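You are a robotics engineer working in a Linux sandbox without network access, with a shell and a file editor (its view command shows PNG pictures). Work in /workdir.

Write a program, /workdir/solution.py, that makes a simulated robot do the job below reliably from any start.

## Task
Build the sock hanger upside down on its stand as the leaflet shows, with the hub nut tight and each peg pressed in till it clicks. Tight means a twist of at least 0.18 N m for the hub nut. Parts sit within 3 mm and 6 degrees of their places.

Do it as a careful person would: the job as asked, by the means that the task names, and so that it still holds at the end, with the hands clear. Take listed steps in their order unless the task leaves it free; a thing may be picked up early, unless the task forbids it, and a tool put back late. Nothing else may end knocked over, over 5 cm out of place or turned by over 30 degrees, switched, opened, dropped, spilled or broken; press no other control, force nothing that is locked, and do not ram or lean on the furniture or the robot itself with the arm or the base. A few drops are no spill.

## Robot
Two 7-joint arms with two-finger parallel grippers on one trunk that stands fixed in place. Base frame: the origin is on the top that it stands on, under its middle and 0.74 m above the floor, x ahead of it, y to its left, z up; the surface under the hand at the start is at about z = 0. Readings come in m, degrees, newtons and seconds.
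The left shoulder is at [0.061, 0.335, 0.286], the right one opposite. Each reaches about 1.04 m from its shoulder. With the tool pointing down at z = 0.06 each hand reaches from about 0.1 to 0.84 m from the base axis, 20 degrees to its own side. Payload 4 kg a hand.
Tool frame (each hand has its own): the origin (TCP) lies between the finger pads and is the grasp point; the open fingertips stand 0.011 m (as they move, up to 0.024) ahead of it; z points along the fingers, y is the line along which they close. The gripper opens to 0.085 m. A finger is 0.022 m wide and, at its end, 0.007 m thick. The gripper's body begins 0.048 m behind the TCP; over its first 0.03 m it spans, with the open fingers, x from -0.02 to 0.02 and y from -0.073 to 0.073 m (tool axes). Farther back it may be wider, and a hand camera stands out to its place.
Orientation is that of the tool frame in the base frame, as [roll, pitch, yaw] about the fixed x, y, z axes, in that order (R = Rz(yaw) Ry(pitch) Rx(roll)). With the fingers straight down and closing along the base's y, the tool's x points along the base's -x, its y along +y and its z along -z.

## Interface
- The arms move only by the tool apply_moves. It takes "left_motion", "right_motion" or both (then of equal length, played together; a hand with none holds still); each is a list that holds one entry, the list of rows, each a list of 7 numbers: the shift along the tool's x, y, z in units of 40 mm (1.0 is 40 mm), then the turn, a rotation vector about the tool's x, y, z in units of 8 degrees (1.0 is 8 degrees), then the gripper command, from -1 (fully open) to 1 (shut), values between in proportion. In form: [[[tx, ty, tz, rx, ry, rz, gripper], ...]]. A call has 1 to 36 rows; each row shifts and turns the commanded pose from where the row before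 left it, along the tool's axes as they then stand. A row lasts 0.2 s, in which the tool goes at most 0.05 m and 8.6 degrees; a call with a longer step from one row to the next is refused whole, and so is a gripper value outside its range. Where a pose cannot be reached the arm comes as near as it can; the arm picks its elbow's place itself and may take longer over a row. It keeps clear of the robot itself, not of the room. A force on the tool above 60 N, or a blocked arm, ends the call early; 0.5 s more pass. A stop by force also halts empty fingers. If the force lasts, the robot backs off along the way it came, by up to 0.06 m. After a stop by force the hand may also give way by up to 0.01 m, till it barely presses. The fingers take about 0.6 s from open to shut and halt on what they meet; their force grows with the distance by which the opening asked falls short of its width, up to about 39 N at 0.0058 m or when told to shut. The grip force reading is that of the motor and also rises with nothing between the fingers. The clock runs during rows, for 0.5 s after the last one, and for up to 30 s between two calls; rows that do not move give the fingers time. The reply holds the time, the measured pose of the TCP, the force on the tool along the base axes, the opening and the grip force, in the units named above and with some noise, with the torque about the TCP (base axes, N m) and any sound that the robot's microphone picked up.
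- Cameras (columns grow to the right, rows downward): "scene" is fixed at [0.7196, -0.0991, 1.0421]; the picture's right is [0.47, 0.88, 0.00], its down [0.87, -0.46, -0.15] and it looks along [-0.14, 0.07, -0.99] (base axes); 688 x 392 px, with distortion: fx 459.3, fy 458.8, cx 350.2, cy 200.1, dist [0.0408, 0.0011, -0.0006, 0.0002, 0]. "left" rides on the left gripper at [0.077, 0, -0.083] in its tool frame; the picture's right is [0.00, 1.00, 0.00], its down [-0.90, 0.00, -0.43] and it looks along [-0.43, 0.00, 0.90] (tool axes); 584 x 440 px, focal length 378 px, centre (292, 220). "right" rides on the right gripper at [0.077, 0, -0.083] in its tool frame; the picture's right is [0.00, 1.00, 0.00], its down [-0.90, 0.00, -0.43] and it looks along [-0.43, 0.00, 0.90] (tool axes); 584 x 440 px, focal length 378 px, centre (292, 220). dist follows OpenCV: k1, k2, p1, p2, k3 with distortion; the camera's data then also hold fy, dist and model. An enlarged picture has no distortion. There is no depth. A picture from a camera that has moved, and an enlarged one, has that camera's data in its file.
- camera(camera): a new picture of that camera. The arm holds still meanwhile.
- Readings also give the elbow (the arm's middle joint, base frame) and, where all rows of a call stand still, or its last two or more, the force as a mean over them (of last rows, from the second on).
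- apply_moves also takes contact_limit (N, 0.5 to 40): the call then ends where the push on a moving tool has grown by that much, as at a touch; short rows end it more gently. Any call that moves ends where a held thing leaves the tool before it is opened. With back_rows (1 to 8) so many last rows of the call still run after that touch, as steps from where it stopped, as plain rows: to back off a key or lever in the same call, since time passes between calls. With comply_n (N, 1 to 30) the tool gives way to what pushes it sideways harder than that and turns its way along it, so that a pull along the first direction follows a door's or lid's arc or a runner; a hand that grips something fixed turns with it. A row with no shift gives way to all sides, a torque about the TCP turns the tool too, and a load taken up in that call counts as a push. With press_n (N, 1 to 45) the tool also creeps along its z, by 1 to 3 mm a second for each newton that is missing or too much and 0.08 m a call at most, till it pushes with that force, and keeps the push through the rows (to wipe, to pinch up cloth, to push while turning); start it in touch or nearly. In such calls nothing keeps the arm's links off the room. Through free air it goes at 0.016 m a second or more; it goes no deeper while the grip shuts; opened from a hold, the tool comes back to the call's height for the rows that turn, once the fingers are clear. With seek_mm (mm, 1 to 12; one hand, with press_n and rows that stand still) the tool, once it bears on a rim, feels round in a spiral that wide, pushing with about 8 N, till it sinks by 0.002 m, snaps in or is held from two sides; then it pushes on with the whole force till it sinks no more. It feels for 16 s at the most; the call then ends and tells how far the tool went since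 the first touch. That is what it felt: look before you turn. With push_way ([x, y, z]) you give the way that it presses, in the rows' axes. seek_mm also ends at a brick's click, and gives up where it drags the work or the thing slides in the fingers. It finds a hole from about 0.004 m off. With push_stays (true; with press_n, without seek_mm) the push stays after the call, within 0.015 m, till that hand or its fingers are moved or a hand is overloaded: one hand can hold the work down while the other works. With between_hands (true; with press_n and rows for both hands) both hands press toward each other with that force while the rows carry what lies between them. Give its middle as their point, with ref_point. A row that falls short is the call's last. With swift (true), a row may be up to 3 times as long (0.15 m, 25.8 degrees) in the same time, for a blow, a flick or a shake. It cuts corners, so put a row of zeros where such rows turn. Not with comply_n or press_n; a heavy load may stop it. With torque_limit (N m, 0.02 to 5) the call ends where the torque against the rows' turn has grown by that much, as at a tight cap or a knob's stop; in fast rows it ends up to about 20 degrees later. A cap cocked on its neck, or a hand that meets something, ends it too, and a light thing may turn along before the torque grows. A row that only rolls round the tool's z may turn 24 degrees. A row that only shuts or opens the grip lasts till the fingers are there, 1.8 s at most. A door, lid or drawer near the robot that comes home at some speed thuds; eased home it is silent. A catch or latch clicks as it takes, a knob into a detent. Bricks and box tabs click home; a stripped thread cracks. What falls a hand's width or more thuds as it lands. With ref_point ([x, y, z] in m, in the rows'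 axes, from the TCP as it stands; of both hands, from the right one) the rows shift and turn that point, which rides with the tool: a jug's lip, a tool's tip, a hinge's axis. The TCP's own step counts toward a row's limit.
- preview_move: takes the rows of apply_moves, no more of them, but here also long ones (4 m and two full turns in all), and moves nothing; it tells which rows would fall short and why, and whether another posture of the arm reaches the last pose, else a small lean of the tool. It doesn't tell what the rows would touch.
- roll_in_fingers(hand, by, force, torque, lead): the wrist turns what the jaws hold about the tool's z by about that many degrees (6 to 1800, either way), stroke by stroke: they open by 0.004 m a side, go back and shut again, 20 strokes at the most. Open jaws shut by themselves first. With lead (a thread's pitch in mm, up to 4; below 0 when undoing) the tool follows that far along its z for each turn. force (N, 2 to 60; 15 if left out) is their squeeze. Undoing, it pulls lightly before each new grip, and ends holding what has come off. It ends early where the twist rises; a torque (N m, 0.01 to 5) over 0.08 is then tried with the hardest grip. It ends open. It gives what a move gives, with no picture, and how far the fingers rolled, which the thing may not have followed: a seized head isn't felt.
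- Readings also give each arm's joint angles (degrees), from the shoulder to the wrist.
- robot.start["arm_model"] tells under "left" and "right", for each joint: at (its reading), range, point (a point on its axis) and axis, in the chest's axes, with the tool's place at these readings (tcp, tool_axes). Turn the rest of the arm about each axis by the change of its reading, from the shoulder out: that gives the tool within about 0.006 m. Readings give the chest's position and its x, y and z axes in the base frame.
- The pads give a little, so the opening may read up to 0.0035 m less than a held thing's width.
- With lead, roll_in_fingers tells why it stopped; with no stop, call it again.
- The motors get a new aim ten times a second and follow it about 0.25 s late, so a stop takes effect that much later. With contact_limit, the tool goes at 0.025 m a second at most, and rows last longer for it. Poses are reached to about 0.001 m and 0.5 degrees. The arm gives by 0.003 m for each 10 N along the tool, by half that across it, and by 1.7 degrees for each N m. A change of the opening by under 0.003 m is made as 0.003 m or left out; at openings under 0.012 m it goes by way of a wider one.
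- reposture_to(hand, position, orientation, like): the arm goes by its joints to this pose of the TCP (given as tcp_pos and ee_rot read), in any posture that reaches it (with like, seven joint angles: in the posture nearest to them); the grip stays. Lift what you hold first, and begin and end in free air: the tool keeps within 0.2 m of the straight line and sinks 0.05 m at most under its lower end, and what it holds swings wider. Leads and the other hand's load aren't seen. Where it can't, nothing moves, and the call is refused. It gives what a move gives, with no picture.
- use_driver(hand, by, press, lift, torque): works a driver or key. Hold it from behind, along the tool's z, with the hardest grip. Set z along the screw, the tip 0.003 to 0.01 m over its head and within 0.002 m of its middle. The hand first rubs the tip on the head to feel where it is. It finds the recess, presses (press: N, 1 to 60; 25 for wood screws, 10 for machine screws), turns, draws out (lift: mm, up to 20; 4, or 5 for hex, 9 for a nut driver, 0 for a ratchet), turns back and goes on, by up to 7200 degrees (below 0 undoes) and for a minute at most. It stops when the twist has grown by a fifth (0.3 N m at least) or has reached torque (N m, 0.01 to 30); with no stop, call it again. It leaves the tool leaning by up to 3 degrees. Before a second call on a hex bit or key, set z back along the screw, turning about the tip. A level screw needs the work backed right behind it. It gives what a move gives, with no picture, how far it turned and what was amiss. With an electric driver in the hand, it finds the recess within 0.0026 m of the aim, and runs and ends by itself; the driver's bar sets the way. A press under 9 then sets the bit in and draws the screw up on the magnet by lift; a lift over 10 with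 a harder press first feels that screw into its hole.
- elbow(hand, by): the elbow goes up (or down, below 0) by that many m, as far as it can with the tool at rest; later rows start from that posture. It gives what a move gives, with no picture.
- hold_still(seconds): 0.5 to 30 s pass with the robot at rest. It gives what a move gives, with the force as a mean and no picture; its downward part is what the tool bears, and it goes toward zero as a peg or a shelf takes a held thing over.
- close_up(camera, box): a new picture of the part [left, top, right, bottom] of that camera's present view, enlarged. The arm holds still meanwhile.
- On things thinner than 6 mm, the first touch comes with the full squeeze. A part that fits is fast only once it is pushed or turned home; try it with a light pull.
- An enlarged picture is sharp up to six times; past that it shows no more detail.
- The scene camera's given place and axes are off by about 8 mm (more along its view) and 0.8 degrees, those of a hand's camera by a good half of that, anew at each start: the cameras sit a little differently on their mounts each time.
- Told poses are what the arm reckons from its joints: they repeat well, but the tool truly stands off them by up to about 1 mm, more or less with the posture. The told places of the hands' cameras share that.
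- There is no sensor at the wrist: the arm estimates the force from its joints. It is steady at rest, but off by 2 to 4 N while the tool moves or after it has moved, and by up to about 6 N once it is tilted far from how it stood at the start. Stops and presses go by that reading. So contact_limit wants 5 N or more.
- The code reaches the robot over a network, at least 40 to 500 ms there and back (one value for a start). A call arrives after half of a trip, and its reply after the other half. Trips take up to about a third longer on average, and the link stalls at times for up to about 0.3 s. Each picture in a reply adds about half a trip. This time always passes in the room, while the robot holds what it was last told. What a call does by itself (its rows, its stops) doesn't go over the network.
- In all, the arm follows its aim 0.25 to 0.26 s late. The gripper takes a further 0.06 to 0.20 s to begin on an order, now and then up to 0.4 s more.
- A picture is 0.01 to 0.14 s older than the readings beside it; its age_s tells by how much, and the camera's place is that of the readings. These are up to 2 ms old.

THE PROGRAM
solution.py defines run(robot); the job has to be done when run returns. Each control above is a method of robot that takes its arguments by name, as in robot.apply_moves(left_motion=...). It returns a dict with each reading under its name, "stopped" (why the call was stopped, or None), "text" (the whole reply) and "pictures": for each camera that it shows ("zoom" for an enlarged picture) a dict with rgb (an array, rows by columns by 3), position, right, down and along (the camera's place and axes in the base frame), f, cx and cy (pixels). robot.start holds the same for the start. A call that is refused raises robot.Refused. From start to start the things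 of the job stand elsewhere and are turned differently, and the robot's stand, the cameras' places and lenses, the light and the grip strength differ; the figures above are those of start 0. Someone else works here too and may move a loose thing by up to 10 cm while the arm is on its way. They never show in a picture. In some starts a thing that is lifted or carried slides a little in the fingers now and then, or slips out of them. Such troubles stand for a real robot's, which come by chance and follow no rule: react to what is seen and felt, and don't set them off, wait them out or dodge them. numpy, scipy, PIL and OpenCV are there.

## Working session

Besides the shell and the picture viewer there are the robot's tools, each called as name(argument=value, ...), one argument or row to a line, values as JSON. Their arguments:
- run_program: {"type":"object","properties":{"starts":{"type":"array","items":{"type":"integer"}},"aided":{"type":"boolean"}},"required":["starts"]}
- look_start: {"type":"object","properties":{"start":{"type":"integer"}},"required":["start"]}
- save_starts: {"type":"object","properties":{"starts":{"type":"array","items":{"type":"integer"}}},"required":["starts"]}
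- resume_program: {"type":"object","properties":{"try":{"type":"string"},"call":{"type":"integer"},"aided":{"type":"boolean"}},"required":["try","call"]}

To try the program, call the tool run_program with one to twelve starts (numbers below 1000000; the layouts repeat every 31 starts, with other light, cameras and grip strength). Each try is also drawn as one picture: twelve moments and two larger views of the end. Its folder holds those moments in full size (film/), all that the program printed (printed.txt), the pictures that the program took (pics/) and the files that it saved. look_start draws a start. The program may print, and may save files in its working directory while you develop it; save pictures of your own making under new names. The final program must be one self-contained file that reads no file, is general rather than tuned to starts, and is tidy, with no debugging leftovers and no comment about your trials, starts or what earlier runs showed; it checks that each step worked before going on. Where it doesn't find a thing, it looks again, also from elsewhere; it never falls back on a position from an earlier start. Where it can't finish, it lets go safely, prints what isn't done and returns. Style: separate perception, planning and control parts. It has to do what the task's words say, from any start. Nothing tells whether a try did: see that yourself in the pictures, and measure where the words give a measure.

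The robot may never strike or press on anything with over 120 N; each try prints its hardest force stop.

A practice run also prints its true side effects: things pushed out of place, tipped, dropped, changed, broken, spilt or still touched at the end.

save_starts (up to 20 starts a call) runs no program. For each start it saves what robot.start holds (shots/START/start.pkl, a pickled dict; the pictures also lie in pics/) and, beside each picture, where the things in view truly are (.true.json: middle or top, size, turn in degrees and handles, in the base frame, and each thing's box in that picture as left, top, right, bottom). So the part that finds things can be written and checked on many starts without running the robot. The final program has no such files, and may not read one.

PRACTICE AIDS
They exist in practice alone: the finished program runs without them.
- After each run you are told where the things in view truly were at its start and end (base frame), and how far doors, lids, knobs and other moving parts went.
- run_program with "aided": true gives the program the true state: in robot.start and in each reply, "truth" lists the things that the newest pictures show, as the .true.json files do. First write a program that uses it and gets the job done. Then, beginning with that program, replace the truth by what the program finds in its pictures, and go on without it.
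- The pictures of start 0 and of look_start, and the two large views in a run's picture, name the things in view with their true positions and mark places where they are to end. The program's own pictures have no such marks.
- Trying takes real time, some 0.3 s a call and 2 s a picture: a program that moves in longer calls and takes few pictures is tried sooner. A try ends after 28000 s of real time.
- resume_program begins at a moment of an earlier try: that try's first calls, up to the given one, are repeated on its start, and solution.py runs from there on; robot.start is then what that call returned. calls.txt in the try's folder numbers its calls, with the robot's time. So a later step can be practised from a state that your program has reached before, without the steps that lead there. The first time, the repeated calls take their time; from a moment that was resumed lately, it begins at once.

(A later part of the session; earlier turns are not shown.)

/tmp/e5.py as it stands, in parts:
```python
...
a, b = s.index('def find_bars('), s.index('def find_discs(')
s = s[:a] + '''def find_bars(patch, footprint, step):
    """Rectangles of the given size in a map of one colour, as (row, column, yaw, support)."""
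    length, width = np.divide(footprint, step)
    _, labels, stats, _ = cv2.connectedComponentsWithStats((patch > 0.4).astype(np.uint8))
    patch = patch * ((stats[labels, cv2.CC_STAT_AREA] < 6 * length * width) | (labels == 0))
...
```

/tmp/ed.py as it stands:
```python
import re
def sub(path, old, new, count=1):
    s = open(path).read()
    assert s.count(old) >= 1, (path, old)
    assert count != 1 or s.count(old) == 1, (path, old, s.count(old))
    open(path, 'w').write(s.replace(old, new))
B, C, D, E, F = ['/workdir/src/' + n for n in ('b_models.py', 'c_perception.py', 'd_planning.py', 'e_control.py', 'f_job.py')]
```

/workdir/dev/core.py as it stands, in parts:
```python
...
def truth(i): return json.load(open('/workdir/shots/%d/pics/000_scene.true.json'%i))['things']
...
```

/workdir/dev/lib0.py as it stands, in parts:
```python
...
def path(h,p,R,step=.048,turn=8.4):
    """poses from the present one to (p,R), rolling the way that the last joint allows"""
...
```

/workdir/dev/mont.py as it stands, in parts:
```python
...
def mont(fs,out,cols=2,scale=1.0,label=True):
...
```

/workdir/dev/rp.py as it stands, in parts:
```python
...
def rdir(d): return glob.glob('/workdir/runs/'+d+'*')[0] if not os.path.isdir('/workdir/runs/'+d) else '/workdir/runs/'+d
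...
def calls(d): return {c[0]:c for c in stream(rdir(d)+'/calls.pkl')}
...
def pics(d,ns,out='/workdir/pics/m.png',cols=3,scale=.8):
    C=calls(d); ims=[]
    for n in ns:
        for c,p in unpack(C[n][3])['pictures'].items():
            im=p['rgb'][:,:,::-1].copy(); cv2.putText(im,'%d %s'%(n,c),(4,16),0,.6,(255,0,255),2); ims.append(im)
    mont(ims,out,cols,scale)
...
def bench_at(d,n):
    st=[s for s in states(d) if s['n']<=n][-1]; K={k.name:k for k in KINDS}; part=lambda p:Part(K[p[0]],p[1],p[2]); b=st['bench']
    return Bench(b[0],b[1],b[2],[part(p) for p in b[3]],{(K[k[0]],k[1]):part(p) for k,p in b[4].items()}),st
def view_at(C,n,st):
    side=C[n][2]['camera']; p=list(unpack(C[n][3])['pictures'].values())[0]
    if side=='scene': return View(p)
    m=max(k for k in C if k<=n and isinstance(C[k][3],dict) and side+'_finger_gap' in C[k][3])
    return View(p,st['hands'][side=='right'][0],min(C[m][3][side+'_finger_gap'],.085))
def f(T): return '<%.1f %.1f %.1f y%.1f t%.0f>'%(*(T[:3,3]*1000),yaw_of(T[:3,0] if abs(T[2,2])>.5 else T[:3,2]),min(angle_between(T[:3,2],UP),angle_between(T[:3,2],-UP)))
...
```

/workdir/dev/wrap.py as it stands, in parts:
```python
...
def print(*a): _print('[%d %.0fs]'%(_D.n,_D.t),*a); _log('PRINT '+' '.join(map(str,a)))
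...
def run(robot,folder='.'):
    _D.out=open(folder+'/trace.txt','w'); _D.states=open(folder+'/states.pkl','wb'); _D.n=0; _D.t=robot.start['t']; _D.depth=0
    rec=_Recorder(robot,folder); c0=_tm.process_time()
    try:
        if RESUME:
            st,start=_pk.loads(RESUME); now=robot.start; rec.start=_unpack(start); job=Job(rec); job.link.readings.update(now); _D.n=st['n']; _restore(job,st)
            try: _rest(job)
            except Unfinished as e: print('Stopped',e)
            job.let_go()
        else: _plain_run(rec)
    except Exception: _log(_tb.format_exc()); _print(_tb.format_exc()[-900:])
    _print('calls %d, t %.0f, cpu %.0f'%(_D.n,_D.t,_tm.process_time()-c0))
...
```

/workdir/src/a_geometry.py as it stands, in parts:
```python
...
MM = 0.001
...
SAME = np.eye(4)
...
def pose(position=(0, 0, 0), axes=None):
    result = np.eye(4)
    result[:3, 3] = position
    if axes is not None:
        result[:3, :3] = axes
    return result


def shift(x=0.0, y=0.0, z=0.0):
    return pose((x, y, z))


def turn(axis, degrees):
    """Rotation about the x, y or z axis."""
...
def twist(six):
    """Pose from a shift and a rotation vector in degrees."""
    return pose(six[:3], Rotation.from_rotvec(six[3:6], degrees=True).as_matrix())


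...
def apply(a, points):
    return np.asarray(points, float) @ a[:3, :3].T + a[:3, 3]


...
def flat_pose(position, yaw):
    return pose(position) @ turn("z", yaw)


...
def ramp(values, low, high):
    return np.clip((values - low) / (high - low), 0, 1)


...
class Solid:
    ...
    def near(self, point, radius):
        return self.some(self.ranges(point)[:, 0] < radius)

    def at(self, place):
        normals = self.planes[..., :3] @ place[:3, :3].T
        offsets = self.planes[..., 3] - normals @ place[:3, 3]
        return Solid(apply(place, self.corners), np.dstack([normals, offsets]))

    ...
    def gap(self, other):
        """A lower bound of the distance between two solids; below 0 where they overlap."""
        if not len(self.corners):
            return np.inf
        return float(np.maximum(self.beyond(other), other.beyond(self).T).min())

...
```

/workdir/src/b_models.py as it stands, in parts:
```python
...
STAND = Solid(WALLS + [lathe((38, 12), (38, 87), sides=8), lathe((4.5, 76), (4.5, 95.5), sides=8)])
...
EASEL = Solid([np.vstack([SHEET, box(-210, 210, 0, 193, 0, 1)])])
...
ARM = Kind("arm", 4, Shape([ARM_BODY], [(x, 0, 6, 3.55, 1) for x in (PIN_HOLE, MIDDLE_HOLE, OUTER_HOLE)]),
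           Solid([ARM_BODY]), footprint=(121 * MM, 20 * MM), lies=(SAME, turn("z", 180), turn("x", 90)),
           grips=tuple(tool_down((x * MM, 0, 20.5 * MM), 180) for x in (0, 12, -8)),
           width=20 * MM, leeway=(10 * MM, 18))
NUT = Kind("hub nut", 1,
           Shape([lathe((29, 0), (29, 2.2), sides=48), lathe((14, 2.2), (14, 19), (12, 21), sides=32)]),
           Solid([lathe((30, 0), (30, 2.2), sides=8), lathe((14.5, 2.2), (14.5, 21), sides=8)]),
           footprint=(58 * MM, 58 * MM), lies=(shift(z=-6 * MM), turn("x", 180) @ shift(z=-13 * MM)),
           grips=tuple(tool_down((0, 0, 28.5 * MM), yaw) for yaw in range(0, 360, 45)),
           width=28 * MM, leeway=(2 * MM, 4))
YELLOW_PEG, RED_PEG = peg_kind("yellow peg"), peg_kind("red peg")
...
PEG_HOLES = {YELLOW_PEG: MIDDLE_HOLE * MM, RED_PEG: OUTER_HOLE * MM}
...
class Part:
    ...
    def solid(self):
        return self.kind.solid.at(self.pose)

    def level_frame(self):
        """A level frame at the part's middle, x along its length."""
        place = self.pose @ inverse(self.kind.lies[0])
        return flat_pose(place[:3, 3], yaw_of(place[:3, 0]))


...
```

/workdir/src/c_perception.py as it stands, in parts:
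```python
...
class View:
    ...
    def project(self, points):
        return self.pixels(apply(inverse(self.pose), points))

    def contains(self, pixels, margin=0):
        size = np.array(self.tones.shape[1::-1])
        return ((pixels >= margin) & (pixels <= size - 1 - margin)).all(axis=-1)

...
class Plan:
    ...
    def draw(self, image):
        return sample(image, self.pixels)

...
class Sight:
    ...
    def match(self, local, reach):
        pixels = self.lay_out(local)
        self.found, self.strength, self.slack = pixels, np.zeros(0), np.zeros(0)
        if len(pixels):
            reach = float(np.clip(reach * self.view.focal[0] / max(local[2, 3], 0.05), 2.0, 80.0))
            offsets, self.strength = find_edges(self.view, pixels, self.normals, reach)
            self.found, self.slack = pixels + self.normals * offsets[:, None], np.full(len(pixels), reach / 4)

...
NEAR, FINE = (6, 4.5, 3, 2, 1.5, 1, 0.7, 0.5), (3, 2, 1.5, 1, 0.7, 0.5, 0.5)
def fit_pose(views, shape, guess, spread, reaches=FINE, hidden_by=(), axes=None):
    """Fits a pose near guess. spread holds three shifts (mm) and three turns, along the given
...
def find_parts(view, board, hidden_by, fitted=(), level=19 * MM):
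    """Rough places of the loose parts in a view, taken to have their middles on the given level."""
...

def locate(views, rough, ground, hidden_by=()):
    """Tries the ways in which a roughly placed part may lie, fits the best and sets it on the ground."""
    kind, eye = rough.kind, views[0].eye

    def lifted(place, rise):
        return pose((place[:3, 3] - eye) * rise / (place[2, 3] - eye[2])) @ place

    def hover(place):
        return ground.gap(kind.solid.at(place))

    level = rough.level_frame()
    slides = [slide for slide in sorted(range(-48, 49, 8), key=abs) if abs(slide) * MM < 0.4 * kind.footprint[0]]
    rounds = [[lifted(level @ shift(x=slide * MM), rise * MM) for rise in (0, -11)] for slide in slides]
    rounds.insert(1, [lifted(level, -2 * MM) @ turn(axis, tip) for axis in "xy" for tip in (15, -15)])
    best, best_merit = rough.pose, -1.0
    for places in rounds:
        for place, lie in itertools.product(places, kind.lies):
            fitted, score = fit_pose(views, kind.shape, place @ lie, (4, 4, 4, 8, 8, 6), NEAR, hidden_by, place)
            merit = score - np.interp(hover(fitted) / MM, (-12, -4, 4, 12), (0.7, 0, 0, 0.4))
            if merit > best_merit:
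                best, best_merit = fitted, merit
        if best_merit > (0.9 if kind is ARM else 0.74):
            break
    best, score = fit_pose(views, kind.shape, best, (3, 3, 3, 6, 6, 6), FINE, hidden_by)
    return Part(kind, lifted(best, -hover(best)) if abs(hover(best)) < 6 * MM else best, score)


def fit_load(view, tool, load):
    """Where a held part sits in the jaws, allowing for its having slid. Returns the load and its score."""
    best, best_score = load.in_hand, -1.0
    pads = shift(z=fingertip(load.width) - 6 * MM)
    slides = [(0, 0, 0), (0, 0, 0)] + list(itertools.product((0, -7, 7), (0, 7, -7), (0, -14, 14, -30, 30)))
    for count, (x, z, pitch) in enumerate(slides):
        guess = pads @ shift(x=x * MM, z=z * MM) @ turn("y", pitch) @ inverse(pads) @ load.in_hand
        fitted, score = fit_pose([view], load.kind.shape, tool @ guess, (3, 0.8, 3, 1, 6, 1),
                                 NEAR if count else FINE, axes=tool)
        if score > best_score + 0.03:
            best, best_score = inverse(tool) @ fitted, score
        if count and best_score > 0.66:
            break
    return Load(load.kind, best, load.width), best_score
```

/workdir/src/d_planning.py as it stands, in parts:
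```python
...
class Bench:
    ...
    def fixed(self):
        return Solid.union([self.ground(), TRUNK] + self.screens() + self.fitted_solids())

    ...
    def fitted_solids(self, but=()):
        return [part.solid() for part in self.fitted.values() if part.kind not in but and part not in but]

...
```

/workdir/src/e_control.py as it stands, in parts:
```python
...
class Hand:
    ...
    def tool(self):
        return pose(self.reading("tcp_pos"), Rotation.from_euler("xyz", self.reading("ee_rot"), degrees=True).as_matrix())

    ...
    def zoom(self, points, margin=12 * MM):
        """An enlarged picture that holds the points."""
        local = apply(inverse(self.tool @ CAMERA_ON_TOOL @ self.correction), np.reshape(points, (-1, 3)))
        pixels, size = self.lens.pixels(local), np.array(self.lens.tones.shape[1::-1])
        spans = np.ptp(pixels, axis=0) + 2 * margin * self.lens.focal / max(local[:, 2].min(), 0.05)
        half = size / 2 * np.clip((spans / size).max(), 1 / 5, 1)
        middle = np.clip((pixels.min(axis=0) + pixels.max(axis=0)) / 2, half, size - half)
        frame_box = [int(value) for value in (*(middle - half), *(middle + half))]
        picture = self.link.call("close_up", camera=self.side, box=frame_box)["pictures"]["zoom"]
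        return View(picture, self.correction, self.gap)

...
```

View /workdir/pics/m.png

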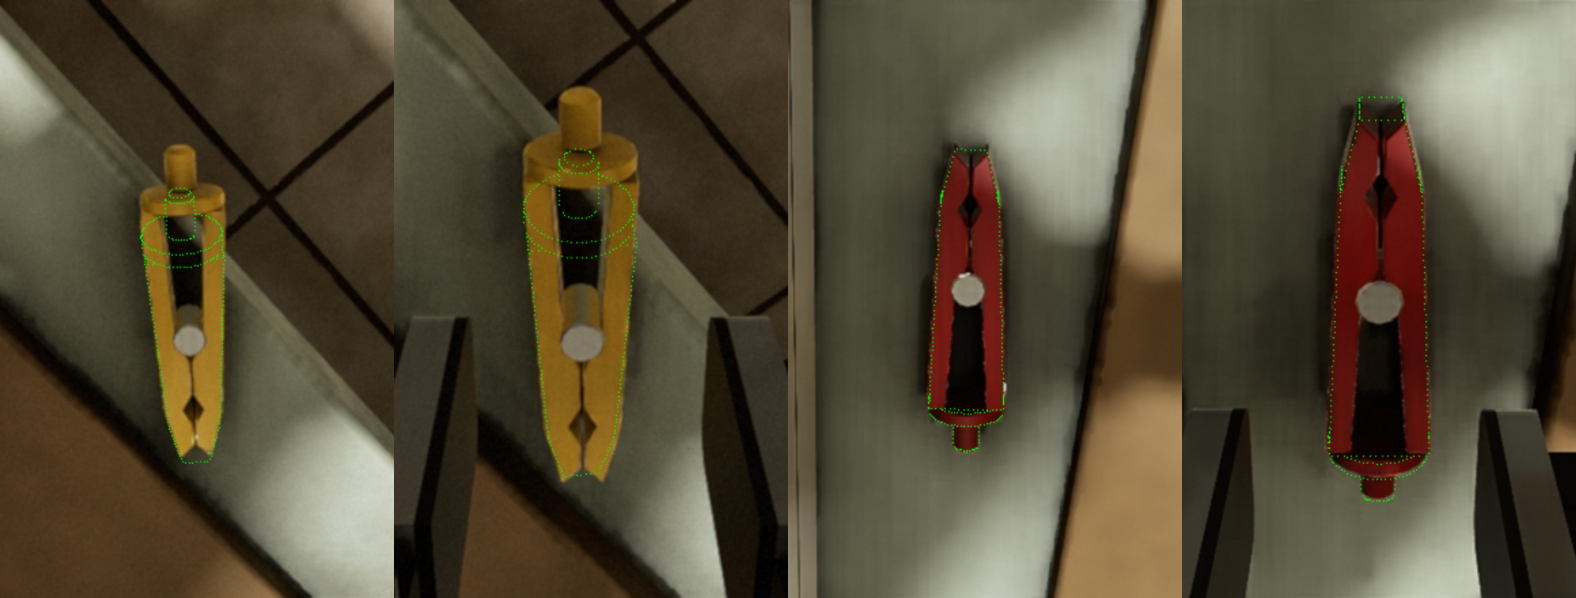

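```bash
cd /workdir/dev; cat > /tmp/p2.py <<'E'
import sys; sys.path.insert(0,'/workdir/dev')
from rp import *
ims=[]
d,ns,kind='015_start8',(166,167,169),YELLOW_PEG
C=calls(d); b,st=bench_at(d,ns[0]); vs=[view_at(C,n,st) for n in ns]
ps=[p for p in find_parts(vs[0],b.board,[]) if p.kind is kind]; print([(f(p.pose),round(p.score,2)) for p in ps])
rough=min(ps,key=lambda p:np.linalg.norm(p.pose[:2,3]*1e3-(704,276)))
e=vs[0].eye
level=rough.level_frame(); res=[]
for slide in (0,-8,8,-16,16):
  for rise in (0,-11):
    place=level@shift(x=slide*MM); place=pose((place[:3,3]-e)*rise*MM/(place[2,3]-e[2]))@place
    for i,lie in enumerate(kind.lies):
        T,s=fit_pose(vs[:2],kind.shape,place@lie,(4,4,4,8,8,6),NEAR,(),place); res.append((s,slide,rise,i,T))
for s,slide,rise,i,T in sorted(res,key=lambda r:-r[0])[:8]: print(round(s,2),slide,rise,i,f(T),round(b.fixed().gap(kind.solid.at(T))*1e3,1))
T=max(res,key=lambda r:r[0])[-1]
T2,s=fit_pose(vs,kind.shape,T,(4,4,8,8,8,6),NEAR); print('joint',f(T2),s)
for TT in (T,T2):
  for v in vs[1:]:
    im=draw(v,kind.shape,TT); ims.append(cv2.resize(im[:, 150:440],None,fx=1.6,fy=1.6))
mont(ims,'/workdir/pics/m.png',4,.85)
print([(t['name'],t['centre'],t.get('yaw')) for t in truth(8) if 'peg' in t['name'] and t['centre'][0]>.66])
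E
python /tmp/p2.py
```

```text
[('<683.0 162.1 17.7 y155.9 t87>', 0.72), ('<661.2 67.9 17.7 y-138.1 t87>', 0.59), ('<699.8 271.6 17.7 y-126.1 t87>', 0.58)]
0.71 0 0 3 <704.2 275.7 19.0 y50.5 t81> 9.1
0.69 -8 -11 3 <704.0 275.5 15.2 y50.8 t88> 8.8
0.62 -8 0 3 <706.7 279.0 22.4 y50.8 t90> 13.0
0.59 0 -11 3 <702.0 273.1 12.3 y50.5 t85> 4.9
0.51 0 0 2 <704.9 275.8 17.8 y52.4 t88> 9.2
0.48 0 -11 2 <701.8 272.5 8.1 y51.9 t84> 0.1
0.47 -8 -11 2 <702.2 274.8 9.3 y53.1 t88> 2.8
0.47 -8 0 1 <704.4 276.3 17.6 y-124.3 t88> 9.7
joint <704.0 275.8 17.3 y50.2 t79> 0.554870069026947
[('swivel peg', [0.685, 0.163, 0.015], -5.0), ('swivel peg', [0.701, 0.274, 0.006], -39.0), ('swivel peg', [0.679, 0.076, 0.016], -1.0)]
```

View /workdir/pics/m.png

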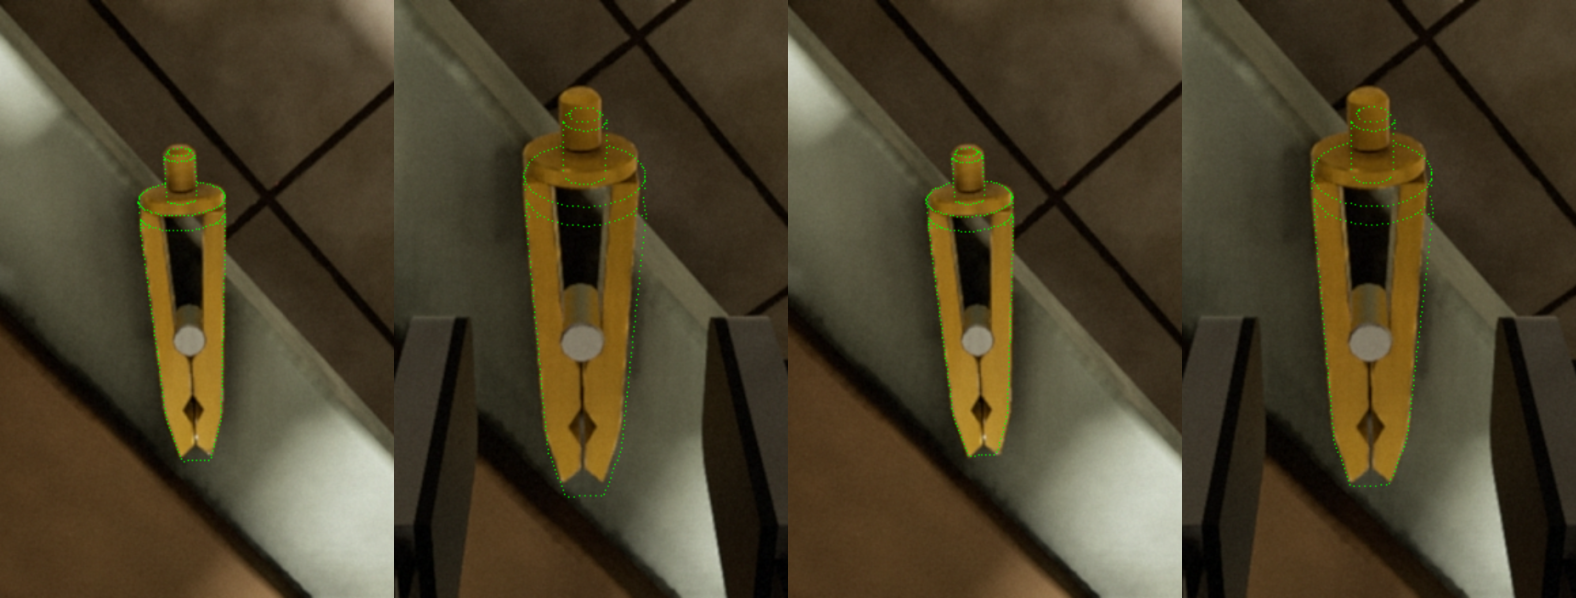

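```bash
cd /workdir/dev; cat > /tmp/p3.py <<'E'
import sys; sys.path.insert(0,'/workdir/dev')
from rp import *
ims=[]
d,ns,kind='015_start8',(166,167,169),YELLOW_PEG
C=calls(d); b,st=bench_at(d,ns[0]); vs=[view_at(C,n,st) for n in ns]
print([t for t in truth(8) if 'peg' in t['name'] and t['centre'][0]>.7], st['hands'][0][3][2,3])
for z in (4.6,7.5,10):
  for dx in (0,3,6):
    G=flat_pose((.701,.274,z*MM),50.7)@shift(x=dx*MM)@turn('y',90)@turn('z',90)
    T,s=fit_pose(vs[1:],kind.shape,G,(3,3,0,0,0,3),FINE,(),SAME); print(z,dx,f(T),round(s,2))
    if z==7.5 and dx==3:
      for v in vs[1:]:
        im=draw(v,kind.shape,T); ims.append(cv2.resize(im[40:400, 200:390],None,fx=2.6,fy=2.6))
mont(ims,'/workdir/pics/m.png',4,1)
E
python /tmp/p3.py
```

```text
[{'name': 'swivel peg', 'centre': [0.701, 0.274, 0.006], 'size': [0.017, 0.017, 0.067], 'yaw': -39.0, 'tilt': 90, 'foot_top_z': [-0.002, 0.015], 'box': [425, 236, 444, 256]}] 0.0013527501397199147
4.6 0 <701.4 273.3 4.6 y50.1 t90> 0.5
4.6 3 <702.7 275.1 4.6 y49.6 t90> 0.38
4.6 6 <704.7 277.8 4.6 y49.7 t90> 0.3
7.5 0 <702.1 274.1 7.5 y50.4 t90> 0.56
7.5 3 <702.1 274.1 7.5 y50.4 t90> 0.56
7.5 6 <705.2 278.3 7.5 y50.3 t90> 0.33
10 0 <702.6 274.5 10.0 y50.8 t90> 0.58
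10 3 <702.6 274.5 10.0 y50.8 t90> 0.58
10 6 <704.3 276.8 10.0 y50.2 t90> 0.4
```

View /workdir/pics/m.png

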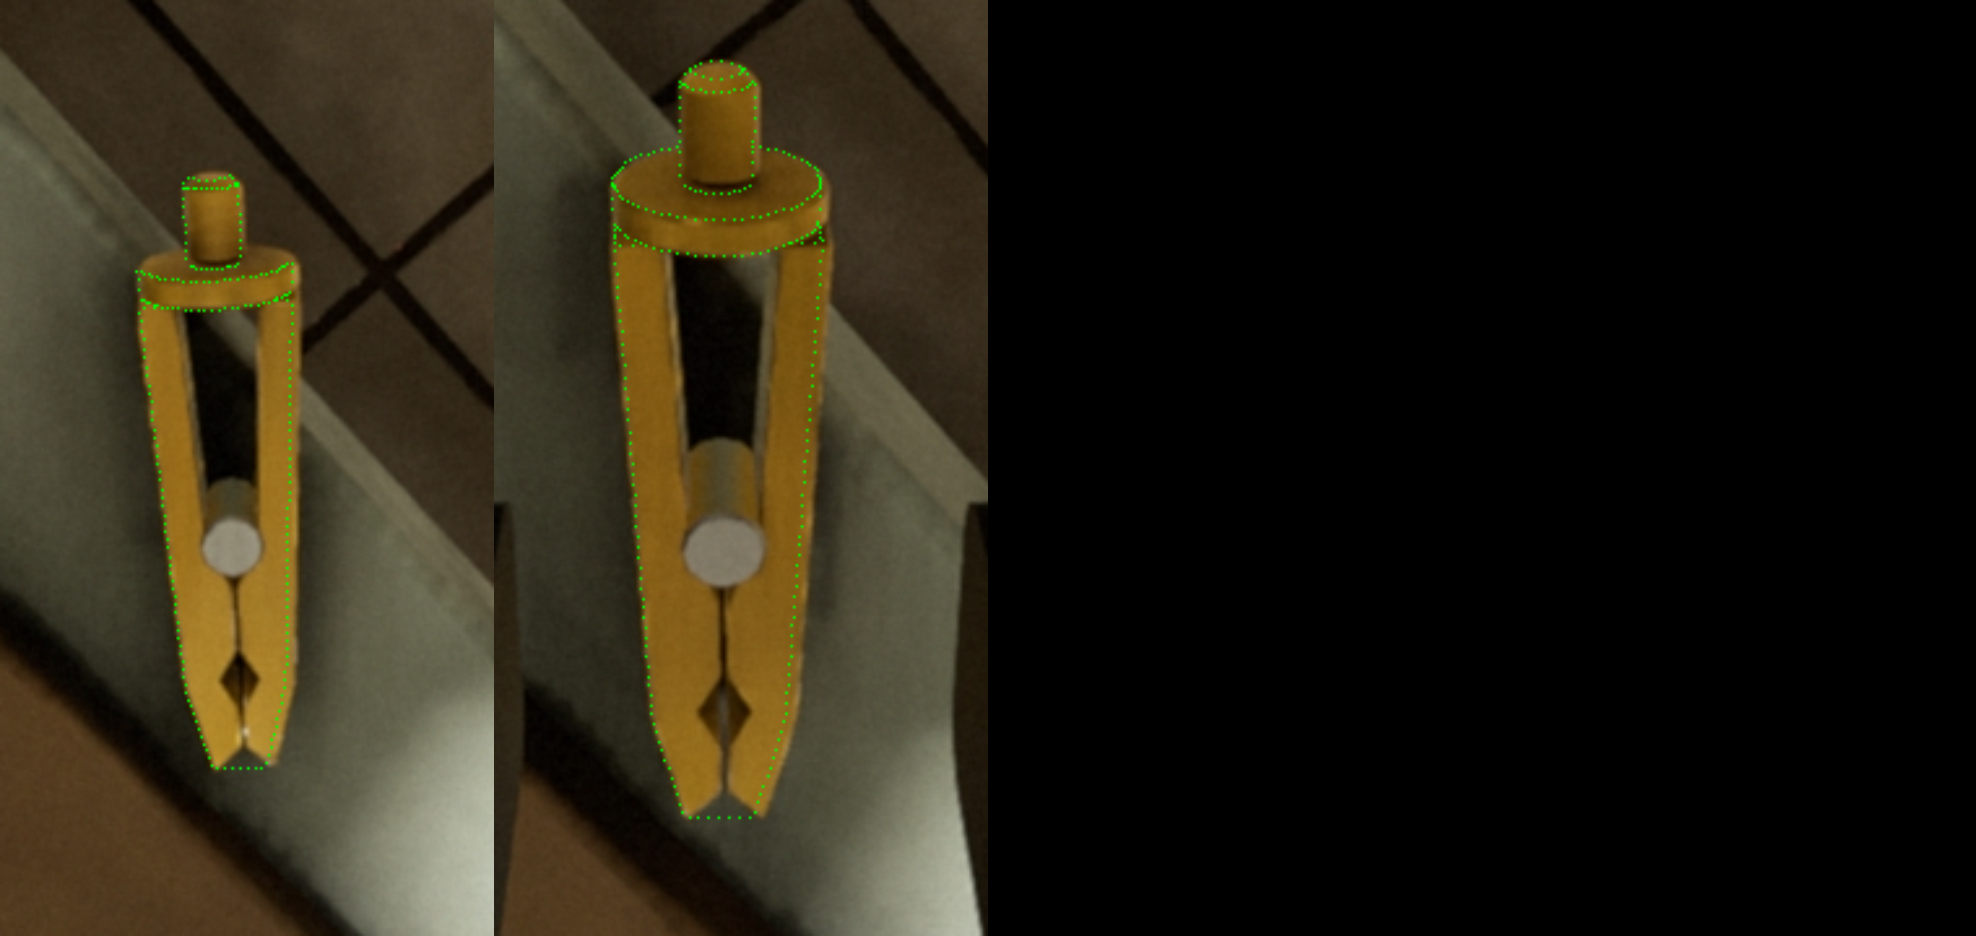

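```bash
cd /workdir; cp src/c_perception.py /tmp/c_old.py; cat > /tmp/e3.py <<'EOF'
exec(open('/tmp/ed.py').read())
s=open(C).read()
a=s.index('def locate('); b=s.index('def fit_load(')
s=s[:a]+'''def free_fall(solid, ground):
    """How far a solid could drop; below 0 where it is sunk into the ground."""
    gap = ground.gap(solid)
    if gap < -3 * MM:
        return gap
    for drop in np.arange(3, 16, 3) * MM:
        lowered = ground.gap(solid.at(shift(z=-drop)))
        if lowered < min(gap, 0) - 1 * MM:
            return drop + lowered
    return 15 * MM


def locate(views, rough, ground, hidden_by=()):
    """Tries the ways in which a roughly placed part may lie, fits the best and sets it on the ground.

    A peg is too slim for its size in the picture to tell its height, so that comes from the ground alone.
    """
    kind, level, eye = rough.kind, rough.level_frame(), views[0].eye
    ground = ground.near(level[:3, 3], 0.15)
    spread = np.array([4, 4, 0.1 if kind in PEG_HOLES else 4, 8, 8, 6])

    def lifted(place, rise):
        return pose((place[:3, 3] - eye) * rise / (place[2, 3] - eye[2])) @ place

    def grounded(place):
        fall = free_fall(kind.solid.at(place), ground)
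        return lifted(place, -fall) if abs(fall) < 7 * MM else place

    slides = [slide for slide in sorted(range(-48, 49, 8), key=abs) if abs(slide) * MM < 0.4 * kind.footprint[0]]
    rounds = [[lifted(level @ shift(x=slide * MM), rise * MM) for rise in (0, -11)] for slide in slides]
    rounds.insert(1, [lifted(level, 11 * MM)]
                  + [lifted(level, -2 * MM) @ turn(axis, tip) for axis in "xy" for tip in (15, -15)])
    best, best_merit = rough.pose, -1.0
    for places in rounds:
        for place, lie in itertools.product(places, kind.lies):
            fitted, score = fit_pose(views, kind.shape, place @ lie, spread, NEAR, hidden_by, level)
            merit = score - np.interp(free_fall(kind.solid.at(fitted), ground) / MM, (-12, -2, 2, 12), (0.7, 0, 0, 0.4))
            if merit > best_merit:
                best, best_merit = fitted, merit
        if best_merit > (0.9 if kind is ARM else 0.74):
            break
    best, score = fit_pose(views, kind.shape, grounded(best), 0.75 * spread, FINE, hidden_by, level)
    return Part(kind, grounded(best), score)


'''+s[b:]
open(C,'w').write(s)
EOF
python /tmp/e3.py; ls shots; cat > /tmp/ev.py <<'E'
import sys,re; sys.path.insert(0,'/workdir/dev')
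from rp import *
import core
new=locate
ns=dict(core.__dict__); src=open('/tmp/c_old.py').read(); exec(src[src.index('def locate('):src.index('def fit_load(')],ns); old=ns['locate']
rows=[]
for d in sys.argv[1:]:
    C=calls(d); start=int(d.split('start')[1]); TR=truth(start)
    for n in sorted(C):
        if C[n][1]=='camera' and C[n][2]['camera']!='scene' and n+1 in C and C[n+1][1]=='close_up' and n>25:
            b,st=bench_at(d,n); side=C[n][2]['camera']; b.board=st['hands'][side=='right'][3]
            vs=[view_at(C,n,st),view_at(C,n+1,st)]
            for r in find_parts(vs[0],b.board,[EASEL.at(b.leaflet)],b.fitted.values()):
                if not vs[1].contains(vs[1].project(r.solid().corners.reshape(-1,3))).all(): continue
                name={ARM:'arm',NUT:'nut'}.get(r.kind,'peg')
                t=min((t for t in TR if name in t['name']),key=lambda t:np.linalg.norm(t['centre'][:2]-r.pose[:2,3]))
                if np.linalg.norm(t['centre'][:2]-r.pose[:2,3])>.02: continue
                out=[]
                for L in (old,new):
                    t0=time.time(); p=L(vs,r,b.fixed(),[STAND.at(b.board)]+b.fitted_solids())
                    c=apply(p.pose,(0,0,.0105) if r.kind is NUT else (0,0,0))
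                    out+=[np.linalg.norm(c[:2]-t['centre'][:2])*1e3,(c[2]-b.board[2,3]-t['centre'][2])*1e3,p.score,time.time()-t0]
                rows.append(out)
                if max(out[0],out[4])>3 or max(abs(out[1]),abs(out[5]))>2.5 or out[6]<.6: print(d,n,r.kind.name,t['centre'],t.get('tilt'),np.round(out,2),f(p.pose),flush=True)
rows=np.array(rows); print(len(rows),'median',np.median(abs(rows),0),'p90',np.percentile(abs(rows),90,axis=0))
E
cd dev; (python /tmp/ev.py 015_start8 015_start6 015_start1 012_start11 > /tmp/ev1.txt &  python /tmp/ev.py 015_start10 015_start7 012_start2 012_start4 011_start3 > /tmp/ev2.txt; wait); cat /tmp/ev1.txt /tmp/ev2.txt
```

```text
0
1
10
11
2
3
4
5
6
7
8
9
015_start8 166 yellow peg [0.701, 0.274, 0.006] 90 [ 3.93 10.04  0.7   2.94  1.47  4.03  0.61  3.07] <702.5 273.8 11.4 y50.3 t86>
015_start8 178 yellow peg [0.685, 0.163, 0.015] 108 [2.7  0.67 0.81 2.89 3.23 1.87 0.87 1.16] <687.9 161.6 18.2 y140.4 t71>
015_start8 181 yellow peg [0.679, 0.076, 0.016] 70 [3.97 4.01 0.87 0.98 3.64 4.16 0.82 1.45] <682.6 75.4 21.5 y6.2 t72>
015_start8 231 yellow peg [0.685, 0.163, 0.015] 108 [ 2.77 -0.72  0.84  0.36  5.25  7.02  0.63  3.14] <689.6 160.4 23.4 y140.0 t82>
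015_start8 262 yellow peg [0.701, 0.274, 0.006] 90 [3.59 8.03 0.75 0.39 1.1  2.36 0.69 3.54] <701.5 273.0 9.7 y50.7 t90>
015_start8 531 red peg [0.312, 0.149, 0.008] 93 [ 2.42  6.42  0.87  0.44  0.99 -0.43  0.63  3.81] <312.2 148.0 6.0 y-84.9 t88>
015_start6 37 yellow peg [0.475, 0.146, 0.019] 93 [1.06 2.52 0.81 0.34 0.59 0.45 0.84 0.33] <475.2 146.6 19.9 y164.9 t86>
55 median [0.973 0.531 0.853 0.354 0.925 0.421 0.847 0.357] p90 [2.639 1.466 0.993 0.619 2.098 1.151 0.993 3.064]
015_start10 274 yellow peg [0.694, 0.036, 0.008] 93 [ 3.19  6.68  0.73  3.07  0.46 -0.28  0.66  3.21] <693.6 36.3 8.1 y69.0 t88>
015_start10 287 yellow peg [0.694, 0.036, 0.008] 93 [ 3.02  6.09  0.89  0.36  1.75 -0.01  0.73  3.05] <692.8 37.3 5.7 y68.1 t89>
015_start7 289 yellow peg [0.333, -0.089, 0.018] 84 [0.59 3.46 0.71 3.05 0.6  3.5  0.72 3.18] <333.4 -88.6 21.9 y-153.7 t87>
012_start4 130 arm [0.645, -0.255, 0.018] 0 [12.19  0.79  0.98  0.4  12.19  0.78  0.98  0.4 ] <637.9 -245.1 17.8 y101.0 t1>
64 median [1.403 0.577 0.859 0.367 1.327 0.418 0.864 0.372] p90 [2.259 1.12  0.993 1.804 2.147 0.841 0.993 3.145]
```

```bash
cd /workdir; cp src/c_perception.py /tmp/c_v2.py; cat > /tmp/e4.py <<'EOF'
exec(open('/tmp/ed.py').read())
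s=open(C).read()
a=s.index('def locate('); b=s.index('def fit_load(')
s=s[:a]+'''def locate(views, rough, ground, hidden_by=()):
    """Tries the ways in which a roughly placed part may lie, fits the best and sets it on the ground."""
    kind, level, eye = rough.kind, rough.level_frame(), views[0].eye
    ground = ground.near(level[:3, 3], 0.15)
    # A peg is so slim that its size in the picture tells its height only roughly.
    doubt = 10 * MM if kind in PEG_HOLES else 4 * MM

    def lifted(place, rise):
        return pose((place[:3, 3] - eye) * rise / (place[2, 3] - eye[2])) @ place

    slides = [slide for slide in sorted(range(-48, 49, 8), key=abs) if abs(slide) * MM < 0.4 * kind.footprint[0]]
    rounds = [[lifted(level @ shift(x=slide * MM), rise * MM) for rise in (0, -11)] for slide in slides]
    rounds.insert(1, [lifted(level, -2 * MM) @ turn(axis, tip) for axis in "xy" for tip in (15, -15)])
    best, best_merit = rough.pose, -1.0
    for places in rounds:
        for place, lie in itertools.product(places, kind.lies):
            fitted, score = fit_pose(views, kind.shape, place @ lie, (4, 4, 4, 8, 8, 6), NEAR, hidden_by, level)
            fall = free_fall(kind.solid.at(fitted), ground)
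            merit = score - 0.7 * ramp(fall, -4 * MM, -12 * MM) - 0.4 * ramp(fall, doubt, doubt + 8 * MM)
            if merit > best_merit:
                best, best_merit = fitted, merit
        if best_merit > (0.9 if kind is ARM else 0.74):
            break
    best, score = fit_pose(views, kind.shape, best, (3, 3, 3, 6, 6, 6), FINE, hidden_by)
    fall = free_fall(kind.solid.at(best), ground)
    return Part(kind, lifted(best, -fall) if -6 * MM < fall < doubt + 3 * MM else best, score)


'''+s[b:]
s=s.replace('np.arange(3, 16, 3) * MM','np.arange(3, 20, 3) * MM').replace('    return 15 * MM\n','    return 18 * MM\n')
open(C,'w').write(s)
EOF
python /tmp/e4.py; cd dev; (python /tmp/ev.py 015_start8 015_start6 015_start1 012_start11 > /tmp/ev1.txt &  python /tmp/ev.py 015_start10 015_start7 012_start2 012_start4 011_start3 > /tmp/ev2.txt; wait); cat /tmp/ev1.txt /tmp/ev2.txt
```

```text
015_start8 166 yellow peg [0.701, 0.274, 0.006] 90 [ 3.93 10.04  0.7   3.03  1.76  5.58  0.71  3.09] <702.8 274.1 12.9 y50.5 t80>
015_start8 181 yellow peg [0.679, 0.076, 0.016] 70 [3.97 4.01 0.87 1.11 3.91 3.81 0.87 1.14] <682.9 75.3 21.2 y6.3 t72>
015_start8 262 yellow peg [0.701, 0.274, 0.006] 90 [3.59 8.03 0.75 0.45 2.16 3.73 0.75 0.42] <700.8 271.8 11.1 y51.3 t87>
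015_start8 531 red peg [0.312, 0.149, 0.008] 93 [2.42 6.42 0.87 0.51 0.5  0.75 0.85 0.5 ] <312.0 149.5 7.2 y-85.1 t89>
015_start6 37 yellow peg [0.475, 0.146, 0.019] 93 [1.06 2.52 0.81 0.37 0.69 0.78 0.81 0.38] <475.4 146.6 20.3 y165.0 t88>
55 median [0.973 0.531 0.853 0.406 0.933 0.531 0.853 0.401] p90 [2.639 1.466 0.993 0.619 2.205 1.251 0.993 0.635]
015_start10 274 yellow peg [0.694, 0.036, 0.008] 93 [ 3.19  6.68  0.73  3.62  0.94 -0.11  0.73  3.54] <693.1 35.7 8.3 y68.7 t89>
015_start10 287 yellow peg [0.694, 0.036, 0.008] 93 [3.02 6.09 0.89 0.45 1.51 0.03 0.89 0.46] <692.6 36.6 5.7 y68.1 t89>
015_start7 289 yellow peg [0.333, -0.089, 0.018] 84 [0.59 3.46 0.71 3.68 0.59 3.46 0.71 3.56] <333.4 -88.6 21.8 y-153.7 t88>
012_start4 130 arm [0.645, -0.255, 0.018] 0 [12.19  0.79  0.98  0.5  12.19  0.79  0.98  0.5 ] <637.9 -245.1 17.8 y101.0 t1>
64 median [1.403 0.577 0.859 0.428 1.377 0.463 0.859 0.431] p90 [2.259 1.12  0.993 2.131 2.183 0.877 0.993 2.184]
```

```bash
cd /workdir/dev; for r in "272 284" "326 336" "349 360" "424 436" "553 564"; do ./tr 015_start8 $r 130 | grep -v "find_parts\|fit_pose\|camera\|close_up\|# . mv[0-9]* [+c]\|approach\|shut_on -> True\|feel"; echo; done; python -c "
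from rp import *
pics('015_start8',[281,334,358,434,562,191],cols=3,scale=.8)"
```

```text
273 573.7 fit_load -> (Load(yellow peg [7.0, -0.0, 23.0, -70.7, -70.8, 68.5] w15), 0.703)
279 586.9 line_up (right, 2)
281 592.1 fit_load -> (Load(yellow peg [-6.8, -4.0, 31.8, -42.3, -0.4, 174.8] w12), 0.3742)
281 592.1 PRINT Trying again: the yellow peg does not sit in the right hand as it should.
281 592.1 put_aside (right)
281 592.1 plan_put_aside -> <590.2 -236.0 61.8 y90.0 t45>

326 669.3 fit_load -> (Load(yellow peg [-6.0, 0.2, 26.1, -79.9, 78.5, -61.4] w15), 0.6983)
332 683.0 line_up (right, 3)
334 685.8 fit_load -> (Load(yellow peg [3.7, -5.7, 24.2, -15.6, -0.7, 178.8] w12), 0.3264)
334 685.8 PRINT Trying again: the yellow peg does not sit in the right hand as it should.
334 685.8 put_aside (right)
334 685.8 plan_put_aside -> <591.5 -234.6 63.5 y90.0 t45>

350 714.5 fit_load -> (Load(yellow peg [-4.9, 0.4, 17.7, 129.0, -0.3, 125.2] w12), 0.6908)
356 727.6 line_up (left, 3)
358 731.7 fit_load -> (Load(yellow peg [-13.7, -2.0, 31.7, 0.4, -28.1, 0.1] w12), 0.5542)
358 731.7 PRINT Trying again: the yellow peg has slid in the fingers.
358 731.7 put_aside (left)
358 731.7 plan_put_aside -> <506.8 -258.8 38.4 y90.0 t45>

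425 839.8 fit_load -> (Load(red peg [8.7, -0.3, 27.8, 0.0, -92.1, 0.1] w12), 0.7427)
432 854.1 line_up (right, 0)
434 856.7 fit_load -> (Load(red peg [-5.4, -1.0, 31.7, 0.1, -27.2, -0.2] w12), 0.6808)
434 856.7 PRINT Trying again: the red peg has slid in the fingers.
434 856.7 put_aside (right)
434 856.7 plan_put_aside -> <585.7 -237.7 47.0 y-90.0 t45>

554 1059.7 fit_load -> (Load(red peg [-7.6, 0.2, 24.1, -70.6, 70.9, -68.5] w15), 0.8039)
560 1072.8 line_up (right, 3)
562 1075.4 fit_load -> (Load(red peg [-5.4, -1.6, 24.1, 44.6, 1.7, -174.3] w12), 0.648)
562 1075.4 PRINT Trying again: the red peg has slid in the fingers.
562 1075.4 put_aside (right)
562 1075.4 plan_put_aside -> <473.5 -236.5 41.6 y135.0 t45>
```

View /workdir/pics/m.png

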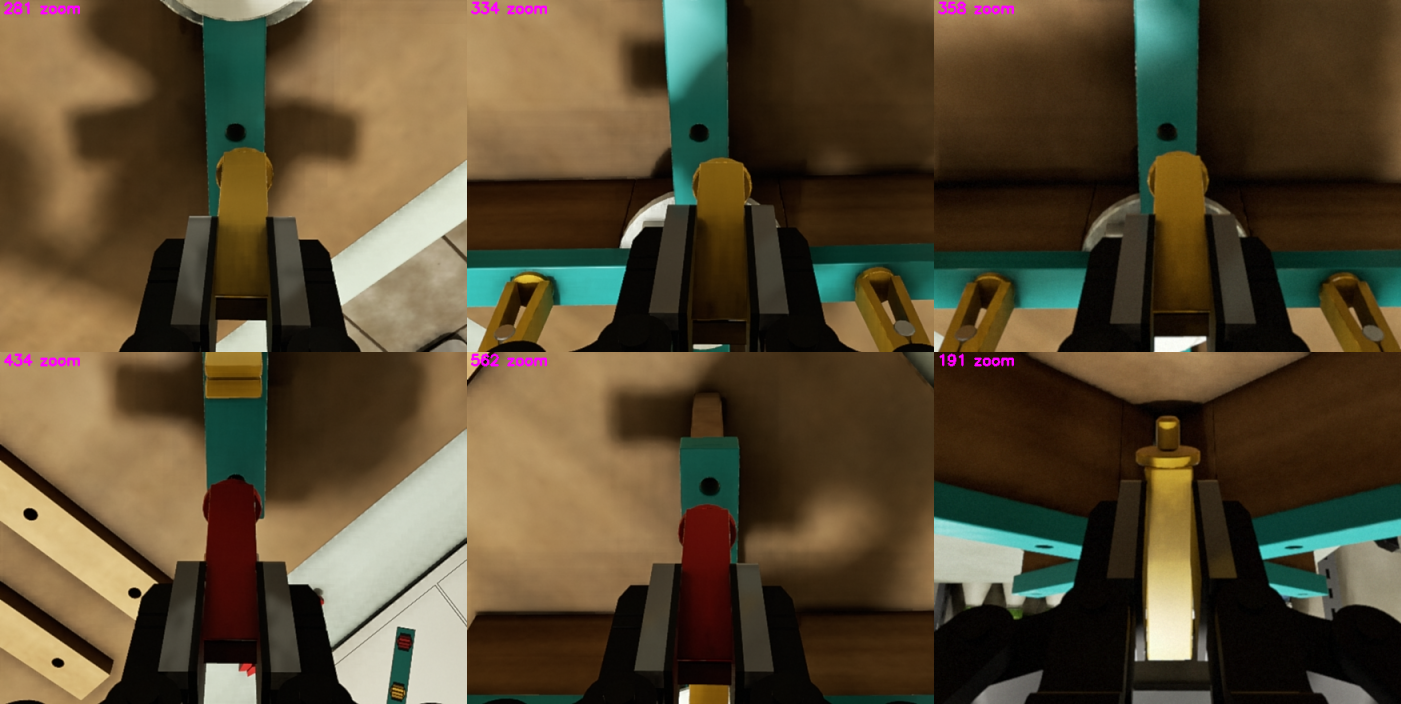

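```bash
cd /workdir/dev; grep -A4 "line_up (" ../runs/015_start8/trace.txt | grep "fit_load.*peg" | cut -c1-120; cat > /tmp/l1.py <<'E'
import sys,re; sys.path.insert(0,'/workdir/dev')
from rp import *
d='015_start8'; C=calls(d); ims=[]
L={}
for l in open(rdir(d)+'/trace.txt'):
    m=re.match(r'\s*(\d+).*fit_load -> \(Load\((\w+) peg (\[.*\]) w12\), ([\d.]+)',l)
    if m: L[int(m[1])]=(m[2],eval(m[3]),m[4])
for n in map(int,sys.argv[1:]):
    b,st=bench_at(d,n); v=view_at(C,n,st); k=YELLOW_PEG
    T=v.tool@twist(np.array(L[n][1])*[MM,MM,MM,1,1,1])
    im=draw(v,k.shape,T); im=cv2.resize(im[130:440,190:400],None,fx=1.7,fy=1.7); cv2.putText(im,'%d %s'%(n,L[n][2]),(4,16),0,.6,(255,0,255),2); ims.append(im)
mont(ims,'/workdir/pics/m.png',4,1)
E
```

```text
220  490.5   fit_load -> (Load(yellow peg [1.9, -0.1, 42.1, -0.1, 0.2, 0.3] w12), 0.7032)
251  543.8   fit_load -> (Load(yellow peg [1.8, -0.3, 35.6, -0.5, 0.9, 0.4] w12), 0.7236)
281  592.1   fit_load -> (Load(yellow peg [-6.8, -4.0, 31.8, -42.3, -0.4, 174.8] w12), 0.3742)
304  636.0   fit_load -> (Load(yellow peg [-0.1, 0.4, 31.6, 1.7, 0.5, 179.9] w12), 0.7283)
334  685.8   fit_load -> (Load(yellow peg [3.7, -5.7, 24.2, -15.6, -0.7, 178.8] w12), 0.3264)
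358  731.7   fit_load -> (Load(yellow peg [-13.7, -2.0, 31.7, 0.4, -28.1, 0.1] w12), 0.5542)
384  782.3   fit_load -> (Load(yellow peg [3.9, -0.3, 25.0, 0.7, -7.7, 0.1] w12), 0.4978)
434  856.7   fit_load -> (Load(red peg [-5.4, -1.0, 31.7, 0.1, -27.2, -0.2] w12), 0.6808)
460  904.8   fit_load -> (Load(red peg [0.3, 1.1, 33.6, -2.4, 0.5, -179.9] w12), 0.6826)
488  951.4   fit_load -> (Load(red peg [-1.0, 0.1, 33.4, 2.1, 0.4, 179.7] w12), 0.7198)
519 1000.7   fit_load -> (Load(red peg [-7.6, 0.1, 32.8, 1.8, -0.7, 179.7] w12), 0.7812)
562 1075.4   fit_load -> (Load(red peg [-5.4, -1.6, 24.1, 44.6, 1.7, -174.3] w12), 0.648)
589 1127.9   fit_load -> (Load(red peg [-1.4, 0.7, 31.8, -0.5, 1.7, 0.2] w12), 0.7066)
```

```bash
cd /workdir/dev; python /tmp/l1.py 251 304 460 384 358 434 562 281
```

```text
(no output)
```

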